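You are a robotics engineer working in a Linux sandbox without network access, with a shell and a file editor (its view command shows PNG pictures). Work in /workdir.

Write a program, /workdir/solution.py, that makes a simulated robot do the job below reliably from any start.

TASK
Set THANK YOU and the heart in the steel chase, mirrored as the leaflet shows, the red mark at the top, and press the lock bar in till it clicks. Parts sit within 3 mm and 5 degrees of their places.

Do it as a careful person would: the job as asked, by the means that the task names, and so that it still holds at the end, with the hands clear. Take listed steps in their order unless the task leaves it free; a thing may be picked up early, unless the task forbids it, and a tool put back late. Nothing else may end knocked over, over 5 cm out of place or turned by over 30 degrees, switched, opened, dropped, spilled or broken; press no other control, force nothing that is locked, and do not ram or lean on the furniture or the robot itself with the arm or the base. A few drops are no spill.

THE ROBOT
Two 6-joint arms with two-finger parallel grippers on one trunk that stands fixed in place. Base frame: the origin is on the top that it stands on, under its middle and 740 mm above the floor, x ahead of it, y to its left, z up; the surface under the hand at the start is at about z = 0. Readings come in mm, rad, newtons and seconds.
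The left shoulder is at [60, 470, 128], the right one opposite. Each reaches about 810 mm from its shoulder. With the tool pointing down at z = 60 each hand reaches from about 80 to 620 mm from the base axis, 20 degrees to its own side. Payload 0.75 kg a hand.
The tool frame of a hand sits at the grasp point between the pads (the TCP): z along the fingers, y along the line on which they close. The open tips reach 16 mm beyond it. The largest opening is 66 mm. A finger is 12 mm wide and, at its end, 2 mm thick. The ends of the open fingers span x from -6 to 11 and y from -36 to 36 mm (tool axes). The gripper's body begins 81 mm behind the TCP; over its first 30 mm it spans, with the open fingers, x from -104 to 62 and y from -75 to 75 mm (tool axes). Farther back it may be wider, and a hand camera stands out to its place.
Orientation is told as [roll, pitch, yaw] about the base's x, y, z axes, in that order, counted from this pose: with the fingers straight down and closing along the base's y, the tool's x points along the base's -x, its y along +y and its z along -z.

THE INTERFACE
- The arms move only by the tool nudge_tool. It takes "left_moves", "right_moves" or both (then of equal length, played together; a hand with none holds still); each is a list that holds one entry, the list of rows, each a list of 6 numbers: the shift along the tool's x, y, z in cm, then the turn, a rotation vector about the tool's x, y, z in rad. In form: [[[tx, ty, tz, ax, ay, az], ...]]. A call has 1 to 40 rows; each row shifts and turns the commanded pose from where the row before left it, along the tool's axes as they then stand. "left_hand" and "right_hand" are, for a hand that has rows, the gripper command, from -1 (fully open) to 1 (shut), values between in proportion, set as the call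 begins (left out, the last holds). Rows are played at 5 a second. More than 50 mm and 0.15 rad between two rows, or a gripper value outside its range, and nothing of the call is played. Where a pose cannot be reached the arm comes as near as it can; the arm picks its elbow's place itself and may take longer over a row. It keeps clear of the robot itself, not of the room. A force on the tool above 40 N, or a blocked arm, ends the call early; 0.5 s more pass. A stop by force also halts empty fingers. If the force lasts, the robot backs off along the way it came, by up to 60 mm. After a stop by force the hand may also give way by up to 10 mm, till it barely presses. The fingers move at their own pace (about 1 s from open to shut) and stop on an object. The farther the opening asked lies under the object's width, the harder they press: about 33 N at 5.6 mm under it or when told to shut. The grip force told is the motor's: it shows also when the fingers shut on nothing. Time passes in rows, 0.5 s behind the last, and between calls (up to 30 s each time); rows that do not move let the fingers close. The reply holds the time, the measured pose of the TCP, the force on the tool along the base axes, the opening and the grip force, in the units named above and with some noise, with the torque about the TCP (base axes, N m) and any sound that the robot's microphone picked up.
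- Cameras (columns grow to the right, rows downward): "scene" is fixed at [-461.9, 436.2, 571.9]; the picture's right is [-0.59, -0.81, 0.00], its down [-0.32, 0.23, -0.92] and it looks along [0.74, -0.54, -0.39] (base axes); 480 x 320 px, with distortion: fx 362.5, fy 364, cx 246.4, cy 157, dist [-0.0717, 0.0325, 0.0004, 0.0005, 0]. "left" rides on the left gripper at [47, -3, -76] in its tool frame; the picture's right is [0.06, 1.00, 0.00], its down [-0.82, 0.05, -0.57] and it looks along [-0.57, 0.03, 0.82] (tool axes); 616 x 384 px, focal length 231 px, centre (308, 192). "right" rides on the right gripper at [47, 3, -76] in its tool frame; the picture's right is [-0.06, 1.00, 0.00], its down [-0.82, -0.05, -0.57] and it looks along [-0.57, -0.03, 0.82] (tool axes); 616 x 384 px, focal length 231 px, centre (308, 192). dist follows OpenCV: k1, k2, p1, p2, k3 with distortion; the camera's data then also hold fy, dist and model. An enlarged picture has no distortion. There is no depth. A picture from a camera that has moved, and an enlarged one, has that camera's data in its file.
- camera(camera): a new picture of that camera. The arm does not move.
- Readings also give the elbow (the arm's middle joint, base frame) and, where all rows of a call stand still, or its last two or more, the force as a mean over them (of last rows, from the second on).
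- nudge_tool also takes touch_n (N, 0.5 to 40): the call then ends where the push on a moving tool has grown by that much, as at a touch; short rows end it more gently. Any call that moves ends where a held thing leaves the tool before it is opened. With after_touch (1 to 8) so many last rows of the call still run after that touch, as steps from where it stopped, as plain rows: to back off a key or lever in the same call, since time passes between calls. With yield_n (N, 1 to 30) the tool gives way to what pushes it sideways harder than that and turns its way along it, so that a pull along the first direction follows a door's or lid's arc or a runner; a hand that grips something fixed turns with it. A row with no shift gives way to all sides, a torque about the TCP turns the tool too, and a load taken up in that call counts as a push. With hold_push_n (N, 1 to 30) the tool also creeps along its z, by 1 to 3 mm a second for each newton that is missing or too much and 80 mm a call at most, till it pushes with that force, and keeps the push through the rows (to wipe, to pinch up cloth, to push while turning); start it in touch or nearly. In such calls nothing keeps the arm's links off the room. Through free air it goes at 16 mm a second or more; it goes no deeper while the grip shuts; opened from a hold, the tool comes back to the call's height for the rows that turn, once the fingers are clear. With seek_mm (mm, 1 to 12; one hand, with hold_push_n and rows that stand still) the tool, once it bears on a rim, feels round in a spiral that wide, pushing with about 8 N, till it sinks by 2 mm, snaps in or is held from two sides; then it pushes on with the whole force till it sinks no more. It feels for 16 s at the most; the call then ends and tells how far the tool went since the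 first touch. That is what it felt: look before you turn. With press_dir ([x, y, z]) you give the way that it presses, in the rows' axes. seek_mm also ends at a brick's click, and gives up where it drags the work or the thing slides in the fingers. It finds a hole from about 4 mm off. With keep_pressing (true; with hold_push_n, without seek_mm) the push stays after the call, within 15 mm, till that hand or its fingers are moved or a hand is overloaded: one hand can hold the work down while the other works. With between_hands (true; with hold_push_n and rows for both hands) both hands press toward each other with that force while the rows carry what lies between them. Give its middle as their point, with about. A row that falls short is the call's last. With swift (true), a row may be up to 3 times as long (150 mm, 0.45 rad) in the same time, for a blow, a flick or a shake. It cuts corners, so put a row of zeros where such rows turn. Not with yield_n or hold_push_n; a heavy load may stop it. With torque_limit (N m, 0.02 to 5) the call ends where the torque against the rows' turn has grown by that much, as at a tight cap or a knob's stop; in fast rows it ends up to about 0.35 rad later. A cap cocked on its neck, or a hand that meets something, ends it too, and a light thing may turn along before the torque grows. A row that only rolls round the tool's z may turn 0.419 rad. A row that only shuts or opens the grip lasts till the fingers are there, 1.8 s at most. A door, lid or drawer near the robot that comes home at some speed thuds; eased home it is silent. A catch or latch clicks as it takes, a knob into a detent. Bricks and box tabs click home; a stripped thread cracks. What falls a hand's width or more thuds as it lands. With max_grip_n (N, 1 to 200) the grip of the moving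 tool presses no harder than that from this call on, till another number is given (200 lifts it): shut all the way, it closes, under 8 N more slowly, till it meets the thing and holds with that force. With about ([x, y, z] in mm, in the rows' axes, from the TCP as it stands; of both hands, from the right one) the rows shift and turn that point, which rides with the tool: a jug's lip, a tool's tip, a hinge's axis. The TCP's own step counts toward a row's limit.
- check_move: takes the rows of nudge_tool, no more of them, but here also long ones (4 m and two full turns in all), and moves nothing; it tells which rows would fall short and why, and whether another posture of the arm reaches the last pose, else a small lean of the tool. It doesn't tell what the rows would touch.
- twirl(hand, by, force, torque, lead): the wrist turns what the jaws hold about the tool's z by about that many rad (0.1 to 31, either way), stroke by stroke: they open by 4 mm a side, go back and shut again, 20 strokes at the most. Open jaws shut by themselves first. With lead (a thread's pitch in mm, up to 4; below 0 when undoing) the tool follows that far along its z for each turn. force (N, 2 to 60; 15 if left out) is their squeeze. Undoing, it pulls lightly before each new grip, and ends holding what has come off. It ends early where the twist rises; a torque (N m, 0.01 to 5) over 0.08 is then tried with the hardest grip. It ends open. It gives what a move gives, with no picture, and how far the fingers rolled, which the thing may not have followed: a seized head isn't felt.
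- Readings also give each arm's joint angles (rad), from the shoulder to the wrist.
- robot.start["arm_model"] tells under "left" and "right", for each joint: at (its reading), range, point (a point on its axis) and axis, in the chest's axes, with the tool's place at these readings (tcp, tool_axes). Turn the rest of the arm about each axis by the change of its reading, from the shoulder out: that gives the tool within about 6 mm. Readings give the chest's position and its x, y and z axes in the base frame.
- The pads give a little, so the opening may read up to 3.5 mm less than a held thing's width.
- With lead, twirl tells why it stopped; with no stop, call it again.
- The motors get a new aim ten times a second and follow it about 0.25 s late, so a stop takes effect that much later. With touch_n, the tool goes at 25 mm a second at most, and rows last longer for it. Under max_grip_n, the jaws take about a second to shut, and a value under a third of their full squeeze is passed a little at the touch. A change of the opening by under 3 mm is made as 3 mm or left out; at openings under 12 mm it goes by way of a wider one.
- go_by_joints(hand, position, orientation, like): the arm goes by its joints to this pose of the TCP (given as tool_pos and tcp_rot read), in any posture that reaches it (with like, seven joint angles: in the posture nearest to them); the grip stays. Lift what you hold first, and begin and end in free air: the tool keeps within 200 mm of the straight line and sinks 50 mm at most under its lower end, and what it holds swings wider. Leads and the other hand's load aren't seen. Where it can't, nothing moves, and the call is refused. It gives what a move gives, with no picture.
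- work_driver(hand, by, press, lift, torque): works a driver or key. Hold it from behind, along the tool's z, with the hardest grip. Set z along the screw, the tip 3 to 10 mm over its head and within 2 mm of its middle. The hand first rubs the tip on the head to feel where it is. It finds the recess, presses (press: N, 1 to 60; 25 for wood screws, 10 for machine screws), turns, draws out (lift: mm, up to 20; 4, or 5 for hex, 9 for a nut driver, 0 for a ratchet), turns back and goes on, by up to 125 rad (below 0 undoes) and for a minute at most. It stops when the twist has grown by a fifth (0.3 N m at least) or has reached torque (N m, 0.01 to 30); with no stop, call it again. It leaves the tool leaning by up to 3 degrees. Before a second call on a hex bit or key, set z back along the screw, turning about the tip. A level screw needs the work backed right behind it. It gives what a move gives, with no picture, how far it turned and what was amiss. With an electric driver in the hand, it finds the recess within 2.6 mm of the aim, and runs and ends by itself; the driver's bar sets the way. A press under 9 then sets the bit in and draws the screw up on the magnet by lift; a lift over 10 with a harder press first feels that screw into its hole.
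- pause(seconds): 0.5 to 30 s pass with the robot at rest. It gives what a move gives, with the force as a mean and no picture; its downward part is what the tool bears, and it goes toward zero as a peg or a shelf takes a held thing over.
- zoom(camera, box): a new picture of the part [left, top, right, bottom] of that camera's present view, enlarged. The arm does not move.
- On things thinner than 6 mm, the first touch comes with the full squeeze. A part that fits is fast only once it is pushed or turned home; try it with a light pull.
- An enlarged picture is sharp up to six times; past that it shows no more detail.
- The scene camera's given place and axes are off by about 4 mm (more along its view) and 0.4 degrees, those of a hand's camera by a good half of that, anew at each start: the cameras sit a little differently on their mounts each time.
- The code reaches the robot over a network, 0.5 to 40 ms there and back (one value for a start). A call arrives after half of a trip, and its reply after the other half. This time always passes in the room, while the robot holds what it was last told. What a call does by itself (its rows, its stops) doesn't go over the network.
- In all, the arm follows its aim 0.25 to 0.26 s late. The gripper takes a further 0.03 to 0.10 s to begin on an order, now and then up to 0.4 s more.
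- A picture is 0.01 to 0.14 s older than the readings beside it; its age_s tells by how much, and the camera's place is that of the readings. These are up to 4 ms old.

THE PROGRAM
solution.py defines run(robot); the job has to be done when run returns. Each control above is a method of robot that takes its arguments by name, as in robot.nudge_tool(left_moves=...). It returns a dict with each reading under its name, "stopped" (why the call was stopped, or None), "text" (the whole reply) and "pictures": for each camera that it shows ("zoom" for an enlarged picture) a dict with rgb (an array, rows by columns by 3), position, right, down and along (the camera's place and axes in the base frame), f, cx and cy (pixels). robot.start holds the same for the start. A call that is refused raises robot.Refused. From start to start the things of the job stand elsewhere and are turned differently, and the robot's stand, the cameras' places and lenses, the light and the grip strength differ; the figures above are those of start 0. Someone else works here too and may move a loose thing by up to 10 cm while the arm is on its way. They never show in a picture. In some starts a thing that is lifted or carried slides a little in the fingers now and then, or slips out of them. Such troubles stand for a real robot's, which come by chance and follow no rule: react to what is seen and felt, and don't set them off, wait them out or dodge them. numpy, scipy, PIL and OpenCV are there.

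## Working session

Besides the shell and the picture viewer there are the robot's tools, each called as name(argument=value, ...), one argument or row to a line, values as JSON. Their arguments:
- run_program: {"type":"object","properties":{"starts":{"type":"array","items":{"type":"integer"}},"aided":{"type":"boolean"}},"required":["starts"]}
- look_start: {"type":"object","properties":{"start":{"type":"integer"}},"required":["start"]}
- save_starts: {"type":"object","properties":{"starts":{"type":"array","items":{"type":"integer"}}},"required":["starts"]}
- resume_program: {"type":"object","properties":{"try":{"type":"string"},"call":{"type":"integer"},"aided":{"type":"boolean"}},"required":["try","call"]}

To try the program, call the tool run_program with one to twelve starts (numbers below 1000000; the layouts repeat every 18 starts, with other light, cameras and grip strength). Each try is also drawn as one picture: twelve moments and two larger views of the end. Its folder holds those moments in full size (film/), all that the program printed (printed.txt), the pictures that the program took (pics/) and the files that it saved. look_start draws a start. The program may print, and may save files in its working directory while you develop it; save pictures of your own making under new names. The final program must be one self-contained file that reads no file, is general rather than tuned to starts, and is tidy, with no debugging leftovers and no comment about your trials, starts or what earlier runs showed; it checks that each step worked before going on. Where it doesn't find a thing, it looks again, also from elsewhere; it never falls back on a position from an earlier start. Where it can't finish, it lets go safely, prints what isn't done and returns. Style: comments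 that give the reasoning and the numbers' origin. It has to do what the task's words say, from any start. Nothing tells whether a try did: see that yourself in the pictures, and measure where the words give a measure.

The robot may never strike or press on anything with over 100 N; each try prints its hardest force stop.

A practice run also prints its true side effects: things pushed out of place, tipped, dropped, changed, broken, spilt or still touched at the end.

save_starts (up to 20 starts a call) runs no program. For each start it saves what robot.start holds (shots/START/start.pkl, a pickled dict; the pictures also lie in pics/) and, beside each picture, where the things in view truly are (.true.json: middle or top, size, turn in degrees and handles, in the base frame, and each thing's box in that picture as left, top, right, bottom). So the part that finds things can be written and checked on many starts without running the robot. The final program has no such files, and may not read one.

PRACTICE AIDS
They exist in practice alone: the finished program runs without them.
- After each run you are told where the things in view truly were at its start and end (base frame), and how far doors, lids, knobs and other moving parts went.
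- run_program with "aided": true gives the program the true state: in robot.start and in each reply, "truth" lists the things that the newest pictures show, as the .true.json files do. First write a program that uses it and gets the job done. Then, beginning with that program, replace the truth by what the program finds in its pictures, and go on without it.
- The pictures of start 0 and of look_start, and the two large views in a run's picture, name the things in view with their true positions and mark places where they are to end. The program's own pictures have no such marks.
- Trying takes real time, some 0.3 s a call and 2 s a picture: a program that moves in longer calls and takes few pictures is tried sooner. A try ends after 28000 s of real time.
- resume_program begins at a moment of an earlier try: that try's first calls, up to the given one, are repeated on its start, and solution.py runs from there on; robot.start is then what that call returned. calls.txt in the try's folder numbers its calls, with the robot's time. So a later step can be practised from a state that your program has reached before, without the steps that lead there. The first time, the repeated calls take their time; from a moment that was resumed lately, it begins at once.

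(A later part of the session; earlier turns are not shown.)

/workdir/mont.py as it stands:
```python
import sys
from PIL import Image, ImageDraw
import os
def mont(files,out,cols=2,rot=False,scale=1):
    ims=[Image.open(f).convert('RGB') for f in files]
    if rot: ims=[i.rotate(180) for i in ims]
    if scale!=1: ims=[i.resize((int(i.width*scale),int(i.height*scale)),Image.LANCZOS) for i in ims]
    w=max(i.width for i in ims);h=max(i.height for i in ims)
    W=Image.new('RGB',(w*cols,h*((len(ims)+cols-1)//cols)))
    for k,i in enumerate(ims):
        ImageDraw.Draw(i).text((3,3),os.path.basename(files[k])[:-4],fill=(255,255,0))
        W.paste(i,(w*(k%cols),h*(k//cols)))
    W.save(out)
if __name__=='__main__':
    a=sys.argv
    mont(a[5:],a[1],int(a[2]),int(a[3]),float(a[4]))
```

View /workdir/pics/m.png

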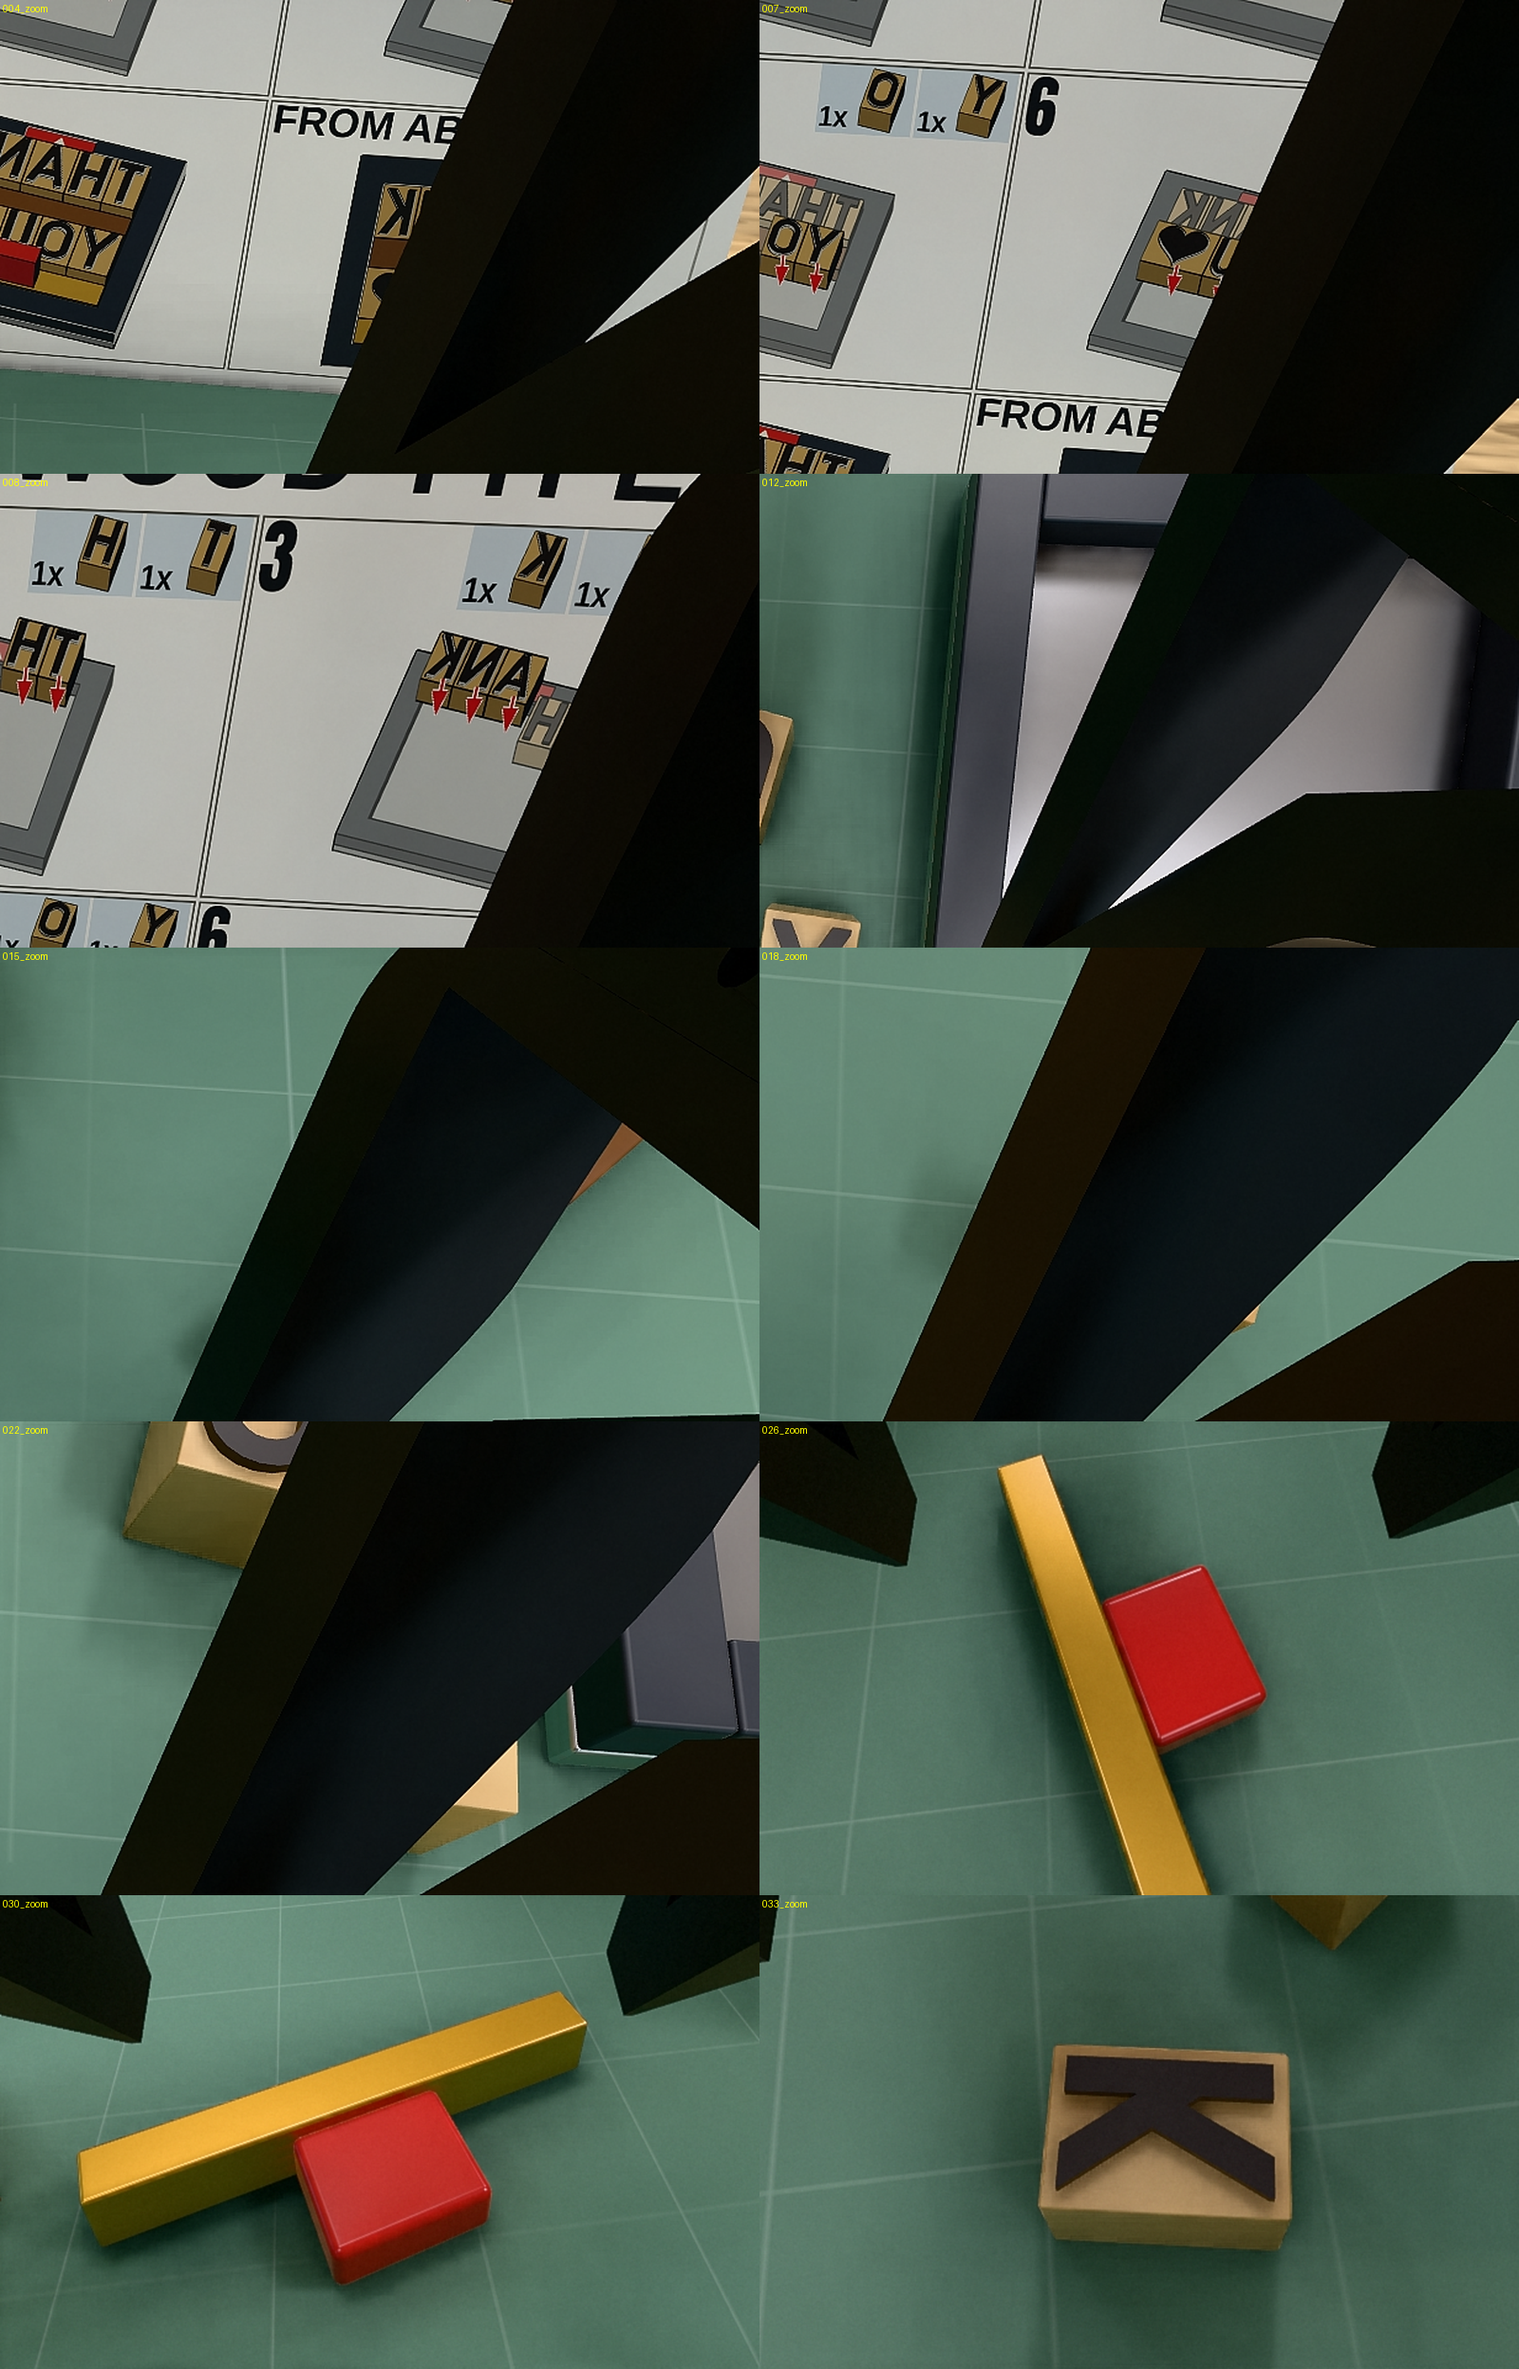

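```bash
cd /workdir; cat > kin.py <<'E'
import numpy as np
from scipy.spatial.transform import Rotation as Rot
R0=np.diag([-1.,1.,-1.])
def rmat(rpy): return Rot.from_euler('xyz',rpy).as_matrix()@R0
def rpy_of(R): return Rot.from_matrix(R@R0.T).as_euler('xyz')
def rv(v): return Rot.from_rotvec(v).as_matrix()
def lg(R): return Rot.from_matrix(R).as_rotvec()
class Kin:
    def __init__(s,start,h):
        m=start['arm_model'][h]; k=[0,1,3,4,5,6]
        s.q0=np.array(m['at'])[k]; s.lim=np.array(m['range'])[k]
        off=np.array([0,0,128.])
        s.pt=np.array(m['point'])[k]+off; s.ax=np.array(m['axis'])[k]; s.ax/=np.linalg.norm(s.ax,axis=1)[:,None]
        s.p0=np.array(m['tcp'])+off
        U,_,V=np.linalg.svd(np.array(m['tool_axes']).T); s.Rt=U@V
    def fk(s,q,jac=False):
        R=np.eye(3);t=np.zeros(3);A=[];P=[]
        for i in range(6):
            a=R@s.ax[i];p=R@s.pt[i]+t;A.append(a);P.append(p)
            Q=rv(a*(q[i]-s.q0[i])); R=Q@R; t=Q@(t-p)+p
        p=R@s.p0+t;Rr=R@s.Rt
        if not jac: return p,Rr
        A=np.array(A);J=np.vstack([np.cross(A,p-np.array(P)).T,A.T])
        return p,Rr,J
    def ik(s,p,R,q):
        q=np.array(q,float)
        for i in range(50):
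            a,B,J=s.fk(q,True)
            e=np.r_[p-a,lg(R@B.T)*200]; J[3:]*=200
            d=np.linalg.solve(J.T@J+1*np.eye(6),J.T@e)
            q+=d*min(1,0.3/max(abs(d).max(),1e-9))
            if abs(d).max()<1e-7:break
        return q
E
cat > an1.py <<'E'
from kin import *
import pickle,re
np.set_printoptions(suppress=True,linewidth=200,precision=1)
d=pickle.load(open('shots/0/start.pkl','rb'))
K=Kin(d,'right');q=K.q0
print(K.fk(K.q0))
pq=None
for l in open('runs/004_start0/printed.txt'):
    if not l.startswith('right'):continue
    g=[np.array([float(x) for x in re.split('[ ,]+',a.strip())]) for a in re.findall(r'\[([^\]]+)\]',l)]
    qc=K.ik(g[0],rmat(g[1]),q);qm=K.ik(g[2],rmat(g[3]),qc);q=qc
    J=K.fk(qm,True)[2]
    if pq is not None: print(g[0],'dcmd',(qc-pq[0])*1e3,'dq',(qm-pq[1])*1e3,'err',(qc-qm)*1e3,'tau',(J[:3].T@g[4]/1e3)[:3])
    pq=qc,qm
print(qm)
E
python3 an1.py
```

```text
(array([ 359.8, -213. ,  222.6]), array([[-1., -0., -0.],
       [-0.,  1., -0.],
       [ 0., -0., -1.]]))
[ 431.2 -225.    95.3] dcmd [ 224.7  690.9 -310.2    0.2 -380.8  224.5] dq [ 227.6  657.7 -298.9    2.  -360.6  227.3] err [  0.9  13.7  -3.7  -6.4 -11.9   4.8] tau [0.1 0.3 2.1]
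[ 422.  -245.9   93. ] dcmd [ -198.7  -143.3   280.8   440.5  -249.  -1987.1] dq [ -196.1  -115.8   269.6   432.8  -257.9 -1979.6] err [ -1.6 -13.8   7.5   1.3  -3.   -2.7] tau [-0.4  0.1 -1. ]
[ 286.2 -178.   107.3] dcmd [ 526.8 -103.    33.3 -440.2  180.9 2315.2] dq [ 525.9 -128.2   47.  -442.9  176.5 2312.7] err [-0.7 11.4 -6.1  4.   1.4 -0.2] tau [-0.1  0.6  2.2]
[285.   0. 100.] dcmd [ 212.7  515.1 -776.6    0.1  261.3  212.8] dq [ 211.5  519.4 -777.3   -0.5  262.3  212.7] err [ 0.5  7.1 -5.4  4.5  0.5 -0.1] tau [-0.   1.2  2.9]
[286.5   0.  100. ] dcmd [-2.6  2.7 -4.8 -0.   2.1 -2.6] dq [ 0.2  0.7 -1.8  0.   1.2  0.2] err [-2.3  9.2 -8.4  4.5  1.4 -2.8] tau [-0.   0.6  1.9]
[288.   0. 100.] dcmd [-2.6  2.8 -4.9 -0.   2.1 -2.6] dq [-0.5  3.  -1.8 -0.  -1.1  1.5] err [ -4.3   9.1 -11.5   4.5   4.6  -6.9] tau [-0.1  1.4  2.9]
[289.5   0.  100. ] dcmd [-2.6  2.8 -4.9 -0.   2.1 -2.6] dq [-2.7  4.1 -8.4  0.   4.4 -2.7] err [-4.2  7.8 -8.   4.5  2.3 -6.8] tau [-0.3  1.   2.6]
[291.   0. 100.] dcmd [-2.6  2.8 -5.  -0.   2.1 -2.6] dq [-3.1  2.1 -5.7  0.9  1.8 -3.2] err [-3.7  8.5 -7.3  3.7  2.7 -6.1] tau [0.4 1.6 3.2]
[292.5   0.  100. ] dcmd [-2.6  2.9 -5.  -0.   2.2 -2.6] dq [-1.7 -0.   0.1  0.  -0.  -1.7] err [ -4.6  11.4 -12.3   3.6   4.9  -7. ] tau [0.  0.6 2. ]
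[294.   0. 100.] dcmd [-2.6  2.9 -5.1 -0.   2.2 -2.6] dq [-1.9  6.4 -7.9 -0.9  3.2 -3.8] err [-5.2  7.9 -9.6  4.5  3.9 -5.7] tau [0.1 1.1 2.7]
[295.5   0.  100. ] dcmd [-2.6  2.9 -5.1 -0.   2.2 -2.6] dq [-3.8  2.3 -3.7  0.   1.4 -3.8] err [ -4.    8.5 -11.    4.5   4.7  -4.5] tau [0.4 1.2 2.9]
[297.   0. 100.] dcmd [-2.5  2.9 -5.2 -0.   2.3 -2.5] dq [-3.8  3.9 -6.5  0.   2.6 -3.9] err [-2.7  7.6 -9.6  4.5  4.3 -3.2] tau [-0.1  1.7  3.2]
[295.5   0.  100. ] dcmd [ 2.5 -2.9  5.2  0.  -2.3  2.5] dq [-0.2  0.2 -0.3  0.   0.1 -0.2] err [ 0.   4.4 -4.1  4.5  1.9 -0.5] tau [0.1 0.2 1.5]
[294.   0. 100.] dcmd [ 2.6 -2.9  5.1  0.  -2.2  2.6] dq [ 2.1 -1.   1.5 -0.  -0.4  0.1] err [ 0.4  2.5 -0.4  4.5  0.1  1.9] tau [-0.2 -0.2  0. ]
[292.5   0.  100. ] dcmd [ 2.6 -2.9  5.1  0.  -2.2  2.6] dq [ 2.7  1.1  0.1 -0.9  0.6  4.8] err [ 0.3 -1.4  4.6  5.4 -2.7 -0.3] tau [ 0.  -1.1 -1.4]
[291.   0. 100.] dcmd [ 2.6 -2.9  5.   0.  -2.2  2.6] dq [2.1 0.2 1.  1.4 0.6 2. ] err [ 0.7 -4.5  8.6  4.  -5.5  0.2] tau [-0.1 -0.8 -1.6]
[289.5   0.  100. ] dcmd [ 2.6 -2.8  5.   0.  -2.1  2.6] dq [ 2.4 -2.2  7.2 -0.9 -3.2  2.5] err [ 0.9 -5.2  6.4  4.9 -4.4  0.3] tau [-0.3 -0.9 -1.7]
[288.   0. 100.] dcmd [ 2.6 -2.8  4.9  0.  -2.1  2.6] dq [ 4.4  1.5  1.7 -0.8  0.8  4.5] err [-1.  -9.5  9.7  5.8 -7.4 -1.7] tau [ 0.2 -1.3 -2. ]
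[286.5   0.  100. ] dcmd [ 2.6 -2.8  4.9  0.  -2.1  2.6] dq [ 1.7 -0.7  2.6  0.  -1.9  1.7] err [ -0.1 -11.6  11.9   5.7  -7.6  -0.8] tau [-0.5 -1.5 -2. ]
[285.   0. 100.] dcmd [ 2.6 -2.7  4.8  0.  -2.1  2.6] dq [ 3.3  0.   7.7  0.5 -4.1  3.3] err [ -0.8 -14.4   9.1   5.2  -5.5  -1.5] tau [-0.4 -1.1 -2. ]
[285.    1.5 100. ] dcmd [  1.2   5.7 -10.1   0.    4.3   1.2] dq [ 1.  -0.1  0.3  0.  -0.1  1. ] err [-0.6 -8.5 -1.3  5.2 -1.1 -1.3] tau [-0.  -0.7 -0.9]
[285.   3. 100.] dcmd [  1.2   5.8 -10.2   0.    4.4   1.2] dq [ 1.2 -0.1 -4.2 -0.9  1.7  1.3] err [-0.6 -2.6 -7.2  6.1  1.6 -1.3] tau [-0.2  1.2  2.3]
[285.    4.5 100. ] dcmd [  1.2   5.9 -10.3   0.    4.4   1.2] dq [  0.6   1.1 -12.4   1.3   6.3   0.4] err [ 0.1  2.1 -5.1  4.9 -0.3 -0.5] tau [0.4 0.9 2.4]
[285.   6. 100.] dcmd [  1.2   5.9 -10.4   0.    4.5   1.2] dq [ 0.8  0.4 -2.3  0.4  1.1  0.7] err [  0.5   7.7 -13.2   4.5   3.2   0. ] tau [-0.4  1.6  3. ]
[285.    7.5 100. ] dcmd [  1.2   6.  -10.6   0.    4.6   1.2] dq [  0.1   3.9 -12.3  -0.1   3.9   0.1] err [  1.6   9.7 -11.5   4.5   3.9   1.1] tau [-0.2  1.5  3. ]
[285.   9. 100.] dcmd [  1.2   6.  -10.7   0.    4.7   1.2] dq [  1.7   7.3 -13.5  -0.    6.3   1.7] err [ 1.1  8.5 -8.6  4.5  2.3  0.7] tau [-0.   0.8  2.7]
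[285.   10.5 100. ] dcmd [  1.2   6.1 -10.8   0.    4.7   1.2] dq [  0.7   6.6 -12.    0.    5.4   0.7] err [ 1.6  8.  -7.5  4.5  1.6  1.2] tau [-0.1  1.1  2.8]
[285.  12. 100.] dcmd [  1.2   6.2 -11.    0.    4.8   1.2] dq [  1.3   7.5 -13.7   0.    6.2   1.3] err [ 1.5  6.6 -4.8  4.5  0.3  1.1] tau [0.1 1.3 3. ]
[285.   10.5 100. ] dcmd [-1.2 -6.2 11.  -0.  -4.8 -1.2] dq [ 0.2  0.8 -1.7  0.   0.9  0.2] err [ 0.2 -0.3  7.9  4.5 -5.5 -0.2] tau [-0.1  0.4  1.5]
[285.   9. 100.] dcmd [-1.2 -6.1 10.8 -0.  -4.7 -1.2] dq [ 0.6  1.6  3.8 -0.3 -0.   0.6] err [ -1.6  -8.1  15.    4.9 -10.2  -2. ] tau [-0.  -1.2 -1.5]
[285.    7.5 100. ] dcmd [-1.2 -6.  10.7 -0.  -4.7 -1.2] dq [ 0.5 -2.3 16.9 -1.6 -8.7  0.7] err [ -3.3 -11.8   8.8   6.5  -6.1  -3.9] tau [-0.3 -1.4 -2. ]
[285.   6. 100.] dcmd [-1.2 -6.  10.6 -0.  -4.6 -1.2] dq [-0.1  0.7  6.2  0.5 -3.3 -0.1] err [ -4.4 -18.4  13.1   6.   -7.4  -5. ] tau [-0.2 -0.9 -1.8]
[285.    4.5 100. ] dcmd [-1.2 -5.9 10.4 -0.  -4.5 -1.2] dq [-1.3 -1.9 13.2  0.6 -5.5 -1.4] err [ -4.3 -22.4  10.4   5.4  -6.4  -4.9] tau [ 0.3 -0.9 -2.3]
[285.   3. 100.] dcmd [-1.2 -5.9 10.3 -0.  -4.4 -1.2] dq [-1.6  0.1  4.3 -0.8 -2.5  0.5] err [ -3.9 -28.3  16.4   6.2  -8.3  -6.6] tau [ 0.3 -1.1 -2.4]
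[285.    1.5 100. ] dcmd [-1.2 -5.8 10.2 -0.  -4.4 -1.2] dq [-1.5 -0.6 16.   0.2 -6.5 -1.5] err [ -3.7 -33.6  10.6   6.1  -6.2  -6.3] tau [ 0.1 -0.7 -2.7]
[285.   0. 100.] dcmd [-1.2 -5.7 10.1 -0.  -4.3 -1.2] dq [-1.5 -3.7 15.5  0.  -7.3 -2.5] err [ -3.4 -35.6   5.1   6.   -3.2  -5. ] tau [-0.1 -0.5 -3.1]
[285.    0.  101.5] dcmd [-0.  -0.8 -3.7 -0.   4.5  0. ] dq [-0.1 -0.5  0.2 -0.   0.3 -0.1] err [ -3.3 -35.8   1.2   6.    0.9  -5. ] tau [ 0.4 -0.1 -2.2]
[285.   0. 103.] dcmd [-0.  -0.8 -3.7 -0.   4.5  0. ] dq [ 0.1 -0.8  0.3  0.   0.4  0.1] err [ -3.4 -35.8  -2.8   6.    5.   -5. ] tau [-0.2  0.9 -0.6]
[285.    0.  104.5] dcmd [-0.  -0.7 -3.8 -0.   4.5  0. ] dq [ 0.1  0.3 -3.1 -0.8  6.9  1.2] err [ -3.5 -36.8  -3.5   6.8   2.6  -6.2] tau [0.3 1.5 0.7]
[285.   0. 106.] dcmd [-0.  -0.7 -3.8 -0.   4.5  0. ] dq [-0.3 -0.6 -6.  -0.   6.6 -0.3] err [ -3.2 -36.9  -1.3   6.8   0.5  -5.9] tau [-0.3  2.   0.9]
[285.    0.  107.5] dcmd [-0.  -0.7 -3.9 -0.   4.5  0. ] dq [-0.7 -1.7  0.3  1.4  3.1 -0.9] err [ -2.6 -35.9  -5.5   5.4   1.9  -5. ] tau [-0.6  1.9  1.1]
[285.   0. 109.] dcmd [-0.  -0.6 -3.9 -0.   4.5  0. ] dq [ 0.1  0.3 -6.3  0.   6.   0. ] err [ -2.7 -36.9  -3.1   5.4   0.5  -5.1] tau [0.1 2.3 1.3]
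[285.    0.  110.5] dcmd [-0.  -0.6 -3.9 -0.   4.6  0. ] dq [ 0.8 -0.7 -0.7 -0.8  3.2  0.8] err [ -3.4 -36.8  -6.3   6.3   1.8  -5.9] tau [0.2 1.8 0.9]
[285.   0. 112.] dcmd [-0.  -0.6 -4.  -0.   4.6  0. ] dq [-1.1 -1.9 -0.7 -0.   2.6 -1.1] err [ -2.3 -35.5  -9.6   6.3   3.8  -4.8] tau [-0.2  2.   1.1]
[285.    0.  110.5] dcmd [ 0.   0.6  4.   0.  -4.6 -0. ] dq [ 0.5 -1.1 -1.2  0.9  0.4  0.4] err [ -2.8 -33.8  -4.4   5.4  -1.2  -5.2] tau [ 0.1  0.7 -0.9]
[285.   0. 109.] dcmd [ 0.   0.6  3.9  0.  -4.6 -0. ] dq [-0.1  0.4 -1.7 -0.   1.3 -0.1] err [ -2.8 -33.6   1.2   5.4  -7.1  -5.1] tau [0.6 1.3 0.2]
[285.    0.  107.5] dcmd [ 0.   0.6  3.9  0.  -4.5 -0. ] dq [ 0.3 -0.8  1.  -0.6 -6.   0.4] err [ -3.  -32.2   4.1   6.   -5.7  -5.5] tau [ 0.1 -0.7 -2.8]
[285.   0. 106.] dcmd [ 0.   0.7  3.9  0.  -4.5 -0. ] dq [-0.5 -1.5  1.9  0.8 -2.2 -0.6] err [ -2.5 -30.    6.1   5.2  -7.9  -5. ] tau [ 0.  -0.3 -1.3]
[285.    0.  104.5] dcmd [ 0.   0.7  3.8  0.  -4.5 -0. ] dq [-0.2  1.   3.2 -1.4 -6.   0.1] err [ -2.3 -30.3   6.7   6.6  -6.5  -5. ] tau [ 0.1 -1.  -2.9]
[285.   0. 103.] dcmd [ 0.   0.7  3.8  0.  -4.5 -0. ] dq [-0.7 -2.   4.2 -0.1 -6.6 -0.6] err [ -1.7 -27.6   6.3   6.7  -4.3  -4.5] tau [ 0.2 -0.6 -2.6]
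[285.    0.  101.5] dcmd [ 0.   0.8  3.7  0.  -4.5 -0. ] dq [-0.1  0.9  5.7 -0.  -6.7 -0. ] err [ -1.6 -27.8   4.3   6.7  -2.1  -4.4] tau [ 0.4 -0.6 -2.6]
[285.   0. 100.] dcmd [ 0.   0.8  3.7  0.  -4.5 -0. ] dq [-0.4 -1.   1.7  0.9 -2.5 -0.5] err [ -1.2 -26.    6.3   5.8  -4.1  -3.9] tau [-0.1 -0.9 -2.3]
[ 1.1  0.6  1.1 -0.   1.5  1.1]
```

```bash
cd /workdir; cat > lib1.py <<'E'
import pickle, time, cv2
np.set_printoptions(suppress=True,linewidth=200,precision=3)
LOG=[]
def pose(r,h): return np.array(r[h+'_tool_pos'],float), rmat(r[h+'_tcp_rot'])
def proj(c,P):
    d=np.array(P,float)-c['position']; z=d@c['along']
    return np.stack([c['cx']+c['f']*(d@c['right'])/z, c['cy']+c['f']*(d@c['down'])/z],-1)
def zbox(u,v,z):
    w=616/z;h=384/z
    l=min(max(u-w/2,0),616-w);t=min(max(v-h/2,0),384-h)
    return [round(l),round(t),round(l+w),round(t+h)]
class Arm:
    def __init__(s,robot,h):
        s.r=robot;s.h=h;s.last=robot.start;s.K=Kin(robot.start,h)
        s.p,s.R=pose(robot.start,h); s.q=s.K.ik(s.p,s.R,s.K.q0)
    def solve(s,p,R):
        best=None
        for roll in (-2,0,2):
            seed=np.array([s.q[0],0.2,1.4,0,1.5,roll])
            q=s.K.ik(p,R,seed); q[5]=(q[5]+np.pi)%(2*np.pi)-np.pi
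            a,B=s.K.fk(q)
            if np.linalg.norm(a-p)<0.1 and np.linalg.norm(lg(B@R.T))<1e-3 and (q>s.K.lim[:,0]+0.02).all() and (q<s.K.lim[:,1]-0.02).all() and abs(q[3])<1.6 and q[2]>0.35: return q
        return None
    def go(s,p,R=None,still=0,step=40.,turn=0.13,quiet=False,**kw):
        p=np.array(p,float)
        if R is None:R=s.R
        q=s.solve(p,R)
        if q is None: print('UNREACHABLE',s.h,p,rpy_of(R)); return None
        n=max(1,int(np.ceil(np.linalg.norm(p-s.p)/step)))
        while True:
            P=[s.p+(p-s.p)*t for t in np.linspace(0,1,n+1)]
            Rs=[s.R]+[s.K.fk(s.q+(q-s.q)*t)[1] for t in np.linspace(0,1,n+1)[1:-1]]+[R]
            rows=[list(Rs[i].T@(P[i+1]-P[i])/10)+list(lg(Rs[i].T@Rs[i+1])) for i in range(n)]
            if max(np.linalg.norm(r[3:]) for r in rows)<=turn: break
            n+=1
        rows=[[float(v) for v in r] for r in rows]+[[0.]*6]*still
        if 'grip' in kw: kw[s.h+'_hand']=kw.pop('grip')
        while rows:
            r=s.r.nudge_tool(**{s.h+'_moves':[rows[:40]]},**kw); rows=rows[40:]
        s.p,s.R,s.q=p,R,q;s.last=r
        mp,mR=pose(r,s.h); qm=s.K.ik(mp,mR,q)
        LOG.append(dict(kind='go',h=s.h,qc=q,qm=qm,r={k:v for k,v in r.items() if k!='pictures'}))
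        extra=[l for l in r['text'].split('\n') if not l.startswith(('left_','right_','chest','clock','left joints','right joints'))]
        if not quiet or extra: print(s.h,'cmd',p.round(1),rpy_of(R).round(3),'d',(mp-p).round(1),'qerr',((q-qm)*1e3).round(0),'F',r[s.h+'_wrist_force'],'w',r[s.h+'_gripper_width'],r['stopped'] or '',extra or '')
        return r
    def pic(s,tag,box=None):
        c=s.r.camera(camera=s.h)['pictures'][s.h] if box is None else s.r.zoom(camera=s.h,box=box)['pictures']['zoom']
        LOG.append(dict(kind='pic',h=s.h,tag=tag,c=c,r={k:v for k,v in s.last.items() if k!='pictures'},qc=s.q))
        return c
    def cam(s):
        c0=s.r.start['pictures'][s.h];p0,Ra=pose(s.r.start,s.h);p,R=pose(s.last,s.h);D=R@Ra.T
        return dict(position=p+D@(c0['position']-p0),right=D@c0['right'],down=D@c0['down'],along=D@c0['along'],f=c0['f'],cx=c0['cx'],cy=c0['cy'])
    def zoom(s,tag,P,z):
        u,v=proj(s.cam(),P); return s.pic(tag,zbox(u,v,z))
    def view(s,P,dist,R,d=(-0.2,0,1.)):
        d=R@np.array(d); d/=np.linalg.norm(d)
        return s.go(np.array(P)-d*dist-R@np.array([47,0,-76.]),R,still=4)
def save(robot): pickle.dump(dict(start=robot.start,log=LOG),open('log.pkl','wb'))
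E
cat kin.py lib1.py > solution.py; cat >> solution.py <<'E'
def run(robot):
    L=Arm(robot,'left');Rr=Arm(robot,'right')
    rng=np.random.default_rng(0)
    C=np.array([285,0,26.])
    Rr.go([300,-380,250],rmat([0,0,0]))
    for A,O,sg in ((L,Rr,1),(Rr,L,-1)):
        for yaw in (0,1.57,-1.57,2.6):
            for k in range(4):
                R=rmat([0,0,yaw])@rv([rng.uniform(-.15,.15),rng.uniform(-0.05,.3),0])
                if A.view(C+[rng.uniform(-20,20),sg*rng.uniform(0,30),0],rng.uniform(190,300),R,(-0.25,0,1)):
                    A.zoom('chase',C,1.5)
        A.go([300,sg*380,250],rmat([0,0,0]))
    T={t['name']:t for t in robot.start['truth']}
    for n,t in T.items():
        if 'block' in n or 'bar' in n:
            A=L if t['centre'][1]>0 else Rr
            P=np.array(t['centre'][:2]+[t['foot_top_z'][1]])
            A.go([A.p[0],A.p[1],200])
            for R,dd in ((rmat([0,0,0.])@rv([0,0.2,0]),(-0.2,0,1)),):
                if A.view(P,200,R,dd):
                    c=A.zoom(n,P,3 if 'block' in n else 2)
            A.go([A.p[0],A.p[1],200])
            A.go([300,380*(1 if A is L else -1),250],rmat([0,0,0]))
    save(robot)
E
```

```text
(no output)
```

run_program(
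  starts=[0],
  aided=true,
)

```text
start 0: the program ran to its end; ended at 135 s after 99 calls; force stops 0; side effects: none; picture: runs/005_start0/film.png
truly, at the start (base frame, mm): letter t block middle [228.0, 280.0, 21.0], turned -17.0 degrees; letter h block middle [325.0, -214.0, 21.0], turned 38.0 degrees; letter a block middle [320.0, -376.0, 21.0], turned -26.0 degrees; letter n block middle [489.0, 164.0, 21.0], turned -165.0 degrees; letter k block middle [277.0, -178.0, 21.0], turned -9.0 degrees; letter y block middle [218.0, 104.0, 21.0], turned -93.0 degrees; letter o block middle [269.0, 127.0, 21.0], turned 78.0 degrees; heart block middle [118.0, 35.0, 12.0], turned 108.0 degrees; spacer bar middle [449.0, 52.0, 16.0], turned -45.0 degrees; lock bar middle [422.0, -225.0, 16.0], turned 16.0 degrees; steel chase middle [285.0, 0.0, 18.0], turned -90.0 degrees; wood type board middle [360.0, 0.0, 5.0], turned -90.0 degrees; wood type leaflet middle [637.0, 0.0, 133.0], turned -90.0 degrees
truly, at the end (base frame, mm): letter t block middle [228.0, 280.0, 21.0], turned -17.0 degrees; letter h block middle [325.0, -214.0, 21.0], turned 38.0 degrees; letter a block middle [320.0, -376.0, 21.0], turned -26.0 degrees; letter n block middle [489.0, 164.0, 21.0], turned -165.0 degrees; letter k block middle [277.0, -178.0, 21.0], turned -9.0 degrees; letter y block middle [218.0, 104.0, 21.0], turned -93.0 degrees; letter o block middle [269.0, 127.0, 21.0], turned 78.0 degrees; heart block middle [118.0, 35.0, 12.0], turned 108.0 degrees; spacer bar middle [449.0, 52.0, 16.0], turned -45.0 degrees; lock bar middle [422.0, -225.0, 16.0], turned 16.0 degrees; squishy toy middle [300.0, -741.0, 186.0]; coin dish middle [450.0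, -760.0, 167.0], turned 0.0 degrees; steel chase middle [285.0, 0.0, 18.0], turned -90.0 degrees
 d [ 4.6  5.7 -2. ] qerr [ -8. -25.  15.  -8.   3.  -4.] F [5.0, 2.2, 1.7] w 66.0  
left cmd [300. 380. 200.] [0. 0. 0.] d [-0.5  0.1  1.1] qerr [ 13.   3.   1. -17.  -3.  14.] F [2.8, -1.5, 1.9] w 66.0  
left cmd [249.5 104.  148.2] [0.  0.2 0. ] d [-1.   2.5  2.9] qerr [ -0.  20. -19.   2.  13.   5.] F [-2.9, 5.3, -1.5] w 66.0  
left cmd [249.5 104.  200. ] [0.  0.2 0. ] d [-1.2  1.7 -5.9] qerr [ -1.   1. -22.   1.  13.   4.] F [-1.2, 1.8, -3.2] w 66.0  
left cmd [300. 380. 250.] [0. 0. 0.] d [ 1.9 -1.1 -4.4] qerr [ 14.  -8.  -8. -20.  13.  13.] F [3.3, -1.9, 1.5] w 66.0  
left cmd [300. 380. 200.] [0. 0. 0.] d [-0.1  0.3 -0.6] qerr [ 16.   0.  -2. -19.   2.  16.] F [3.2, -0.9, 1.4] w 66.0  
left cmd [300.5 127.  148.2] [0.  0.2 0. ] d [-0.9  1.3  2.2] qerr [ -1.  16. -15.   4.  13.   1.] F [-4.0, 4.4, -2.4] w 66.0  
left cmd [300.5 127.  200. ] [0.  0.2 0. ] d [-0.4  0.3 -5.2] qerr [ -2.  -1. -15.   4.  13.   8.] F [-2.5, 3.1, -2.3] w 66.0  
left cmd [300. 380. 250.] [0. 0. 0.] d [ 3.6 -0.8 -4.1] qerr [ 13. -14.  -2. -14.  11.  14.] F [5.4, -1.4, 1.9] w 66.0  
left cmd [300. 380. 200.] [0. 0. 0.] d [2.9 1.1 0.5] qerr [ 19.  -8.   8. -15.  -1.  17.] F [3.5, -1.6, 1.9] w 66.0  
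left cmd [149.5  35.  139.2] [0.  0.2 0. ] d [-0.3  3.   3.9] qerr [ -4.  22. -18.  11.  10.  -6.] F [-2.0, 6.6, -1.5] w 66.0  
left cmd [149.5  35.  200. ] [0.  0.2 0. ] d [-0.7  1.9 -7. ] qerr [ -5.   3. -27.  10.  18.   0.] F [-0.2, 2.7, -3.2] w 66.0  
left cmd [300. 380. 250.] [0. 0. 0.] d [ 0.1 -2.4 -5.2] qerr [  5. -11.  -8. -18.   5.   2.] F [0.7, 0.3, -4.2] w 66.0  
left cmd [300. 380. 200.] [0. 0. 0.] d [1.7 0.2 1.2] qerr [ 18.  -5.   8. -19.  -4.  15.] F [3.5, -1.7, 0.7] w 66.0  
UNREACHABLE left [480.485  52.    138.177] [0.  0.2 0. ]
left cmd [300. 380. 200.] [0. 0. 0.] d [ 1.4  0.2 -0.5] qerr [ 18.  -5.   2. -19.   2.  15.] F [4.2, -0.9, 2.6] w 66.0  
left cmd [300. 380. 250.] [0. 0. 0.] d [ 0.7  1.6 -6.4] qerr [ 22.  -8. -15. -20.   9.  18.] F [0.3, 0.1, -2.6] w 66.0  
right cmd [ 300. -380.  200.] [0. 0. 0.] d [2.7 2.3 2.3] qerr [  0. -12.  18.  -6.  -9.   4.] F [2.4, 1.5, 2.5] w 66.0  
right cmd [ 453.5 -225.   142.2] [0.  0.2 0. ] d [-0.9 -2.5  2.8] qerr [  5.  13. -12.  -3.   4.  11.] F [-7.6, -5.2, -2.4] w 66.0  
right cmd [ 453.5 -225.   200. ] [0.  0.2 0. ] d [-0.6 -1.4  1.2] qerr [  3.  10. -12.  -3.   7.  10.] F [-8.2, -4.0, -3.3] w 66.0  
right cmd [ 300. -380.  250.] [0. 0. 0.] d [4.9 1.  0.5] qerr [ 12. -20.  19. -12.  -4.  14.] F [5.4, 1.5, 1.4] w 66.0
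```

```bash
cd /workdir; ls runs/005_start0; head -38 runs/005_start0/printed.txt; cd runs/005_start0/pics; python3 /workdir/mont.py /workdir/pics/m.png 4 1 0.75 $(ls *zoom.png)
```

```text
calls.txt
film
film.png
log.pkl
pics
printed.txt
solution.py
right cmd [ 300. -380.  250.] [0. 0. 0.] d [ 5.1  1.9 -3.4] qerr [  4. -22.   8.  -5.   7.   6.] F [4.1, 1.7, 1.8] w 66.0  
left cmd [254.5   8.5 221.7] [-0.041  0.044 -0.001] d [1.  2.5 4.2] qerr [  0.   4.   8.   8. -13.   6.] F [-3.3, 8.5, -3.7] w 66.0  
left cmd [304.   42.1 233.7] [-0.125  0.162 -0.01 ] d [ 1.2 -3.6 -5.4] qerr [ -4. -25.  24.   5.  -9.  -6.] F [1.9, -2.9, 0.4] w 66.0  
left cmd [271.7  18.6 210.2] [-0.095 -0.049  0.002] d [  1.1  -3.3 -10.3] qerr [  0. -27.   9.  -2.  -1.   6.] F [4.7, -9.8, 2.8] w 66.0  
UNREACHABLE left [314.841  -5.884 176.446] [0.099 0.252 0.013]
UNREACHABLE left [316.344   2.77  198.155] [ 0.142 -0.006  1.57 ]
left cmd [310.5  57.2 200.6] [0.036 0.299 1.575] d [ 1.2 -1.9 -9.3] qerr [ -2. -24.   8.   6.  -5.   6.] F [5.4, -6.5, 1.8] w 66.0  
left cmd [261.1  22.7 190.6] [-0.057  0.086  1.568] d [-1.3  1.1  4.6] qerr [ -1.  16. -10.  -1.   7.  -1.] F [-2.6, 6.9, -2.5] w 66.0  
left cmd [308.9  37.  172.3] [0.057 0.12  1.573] d [-1.7  0.9  5.3] qerr [-3. 14. -5.  3.  0. -2.] F [-3.9, 6.4, -2.6] w 66.0  
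left cmd [292.   10.3 176.4] [-0.021  0.063 -1.571] d [0.3 0.6 5.2] qerr [-1.  6.  6.  5. -5. -3.] F [-4.4, 10.4, -3.3] w 66.0  
UNREACHABLE left [312.983  18.022 222.374] [-0.117  0.029 -1.572]
left cmd [312.5   4.9 169.9] [-0.086  0.034 -1.571] d [-1.2  0.9  4.7] qerr [-4. 12. -5.  7. -1. -2.] F [-6.3, 9.3, -4.3] w 66.0  
left cmd [285.   -4.8 138.6] [ 0.105  0.107 -1.564] d [  1.4  -0.7 -14.3] qerr [  1. -38.  19.   2. -13.   9.] F [4.3, -12.5, 1.9] w 66.0  
left cmd [274.4  18.6 166.3] [0.029 0.019 2.6  ] d [ -0.7  -2.2 -12.6] qerr [ -7. -27.   3.   9.   1.  -8.] F [3.6, -8.3, 0.3] w 66.0  
left cmd [299.1   5.9 145.4] [-0.052  0.02   2.599] d [-2.7 -1.1  5.8] qerr [-6. 12. -1.  2.  1. -6.] F [-4.1, 8.5, -1.9] w 66.0  
left cmd [252.1  39.7 184.9] [-0.04   0.274  2.595] d [-0.3 -1.3 -9.4] qerr [ -3. -20.  -1.   5.   0.  -3.] F [3.0, -7.9, 2.2] w 66.0  
left cmd [293.8  39.2 183.1] [0.023 0.167 2.602] d [-2.7  0.7  4.2] qerr [-8. 13. -8.  8.  2. -8.] F [-3.1, 5.9, -1.8] w 66.0  
left cmd [300. 380. 250.] [0. 0. 0.] d [ 1.5 -0.6 -1.7] qerr [  8.  -5.  -1. -11.   6.  20.] F [5.4, -1.1, 1.2] w 66.0  
right cmd [295.  -11.8 178.2] [-0.078  0.124 -0.005] d [-0.8 -1.6  1.7] qerr [ -3.  17. -25.   9.  12.   1.] F [-5.3, -11.3, -4.3] w 66.0  
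UNREACHABLE right [320.863   9.677 211.656] [-0.071  0.199 -0.007]
UNREACHABLE right [301.874   1.419 235.664] [-0.132  0.288 -0.019]
UNREACHABLE right [283.288   0.117 220.288] [-0.137  0.002 -0.   ]
right cmd [297.9 -29.6 162.9] [0.006 0.031 1.57 ] d [  1.3   1.1 -14.7] qerr [ -0. -35.   9.   4.  -6.  -6.] F [5.8, 10.8, 1.8] w 66.0  
UNREACHABLE right [300.056  -0.189 213.355] [-0.012  0.105  1.569]
right cmd [287.3 -27.3 214.2] [-0.034 -0.04   1.571] d [  1.2   3.2 -18.6] qerr [ -4. -42.   8.   9.  -6.  -0.] F [0.6, -0.2, -3.6] w 66.0  
right cmd [267.2   5.3 137.3] [-0.004  0.275  1.569] d [0.5 0.5 3.5] qerr [ -1. -26.  63.   8. -35.   4.] F [-2.2, -7.8, -1.5] w 66.0  
right cmd [297.3 -24.6 161.7] [ 0.047  0.101 -1.568] d [ -0.1   2.3 -13.1] qerr [ -5. -33.  11.   8.  -7.   1.] F [2.5, 6.5, -0.4] w 66.0  
right cmd [263.3 -33.  161.7] [ 0.079  0.261 -1.56 ] d [  1.6   0.1 -10.9] qerr [ -1. -29.  12.  10. -15.  -0.] F [4.2, 7.7, 1.4] w 66.0  
right cmd [301.  -30.1 164.6] [-0.026  0.144 -1.572] d [-1.1 -1.3  4. ] qerr [-4.  9. -0.  9. -6. -7.] F [-5.4, -7.1, -2.8] w 66.0  
right cmd [286.2 -54.7 171.7] [ 0.027  0.236 -1.567] d [ 0.5  1.5 -9.2] qerr [ -4. -27.  13.   9. -12.  -5.] F [3.8, 7.5, 1.8] w 66.0  
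right cmd [285.7   0.8 177.4] [-0.016  0.158  2.599] d [ 1.3 -1.   3.3] qerr [  1.  -0.  11.   7. -11.   1.] F [-4.4, -10.3, -3.8] w 66.0  
right cmd [309.5 -47.6 220.5] [-0.123 -0.035  2.602] d [  0.7   3.4 -12.4] qerr [ -6. -36.  17.   8. -13.  -7.] F [5.4, 8.5, 3.4] w 66.0  
right cmd [274.9  -0.1 162.1] [0.147 0.077 2.606] d [-0.4  0.7  1.5] qerr [-4. -1.  7.  8. -2.  1.] F [-5.6, -11.6, -4.1] w 66.0  
right cmd [239.9 -15.8 136.2] [-0.062  0.28   2.591] d [  0.6   0.4 -13.2] qerr [ -1. -32.   8.   4.  -7.   2.] F [1.9, 9.1, 0.4] w 66.0  
right cmd [ 300. -380.  250.] [0. 0. 0.] d [ 2.4  0.7 -6.2] qerr [  5. -17.  -6.  -5.   8.  16.] F [2.0, -0.2, -2.5] w 66.0  
left cmd [300. 380. 200.] [0. 0. 0.] d [-1.  -0.1  3.3] qerr [  9.  10.   3. -14.  -4.  16.] F [2.3, -0.6, 2.4] w 66.0  
left cmd [259.5 280.  148.2] [0.  0.2 0. ] d [-1.7  2.4  1.5] qerr [  3.  18. -13.   0.   6.   7.] F [-2.4, 2.5, 0.7] w 66.0  
left cmd [259.5 280.  200. ] [0.  0.2 0. ] d [-1.3  1.3 -5.7] qerr [  2.  -2. -18.  -1.  11.   4.] F [0.1, -1.0, -3.4] w 66.0  
```

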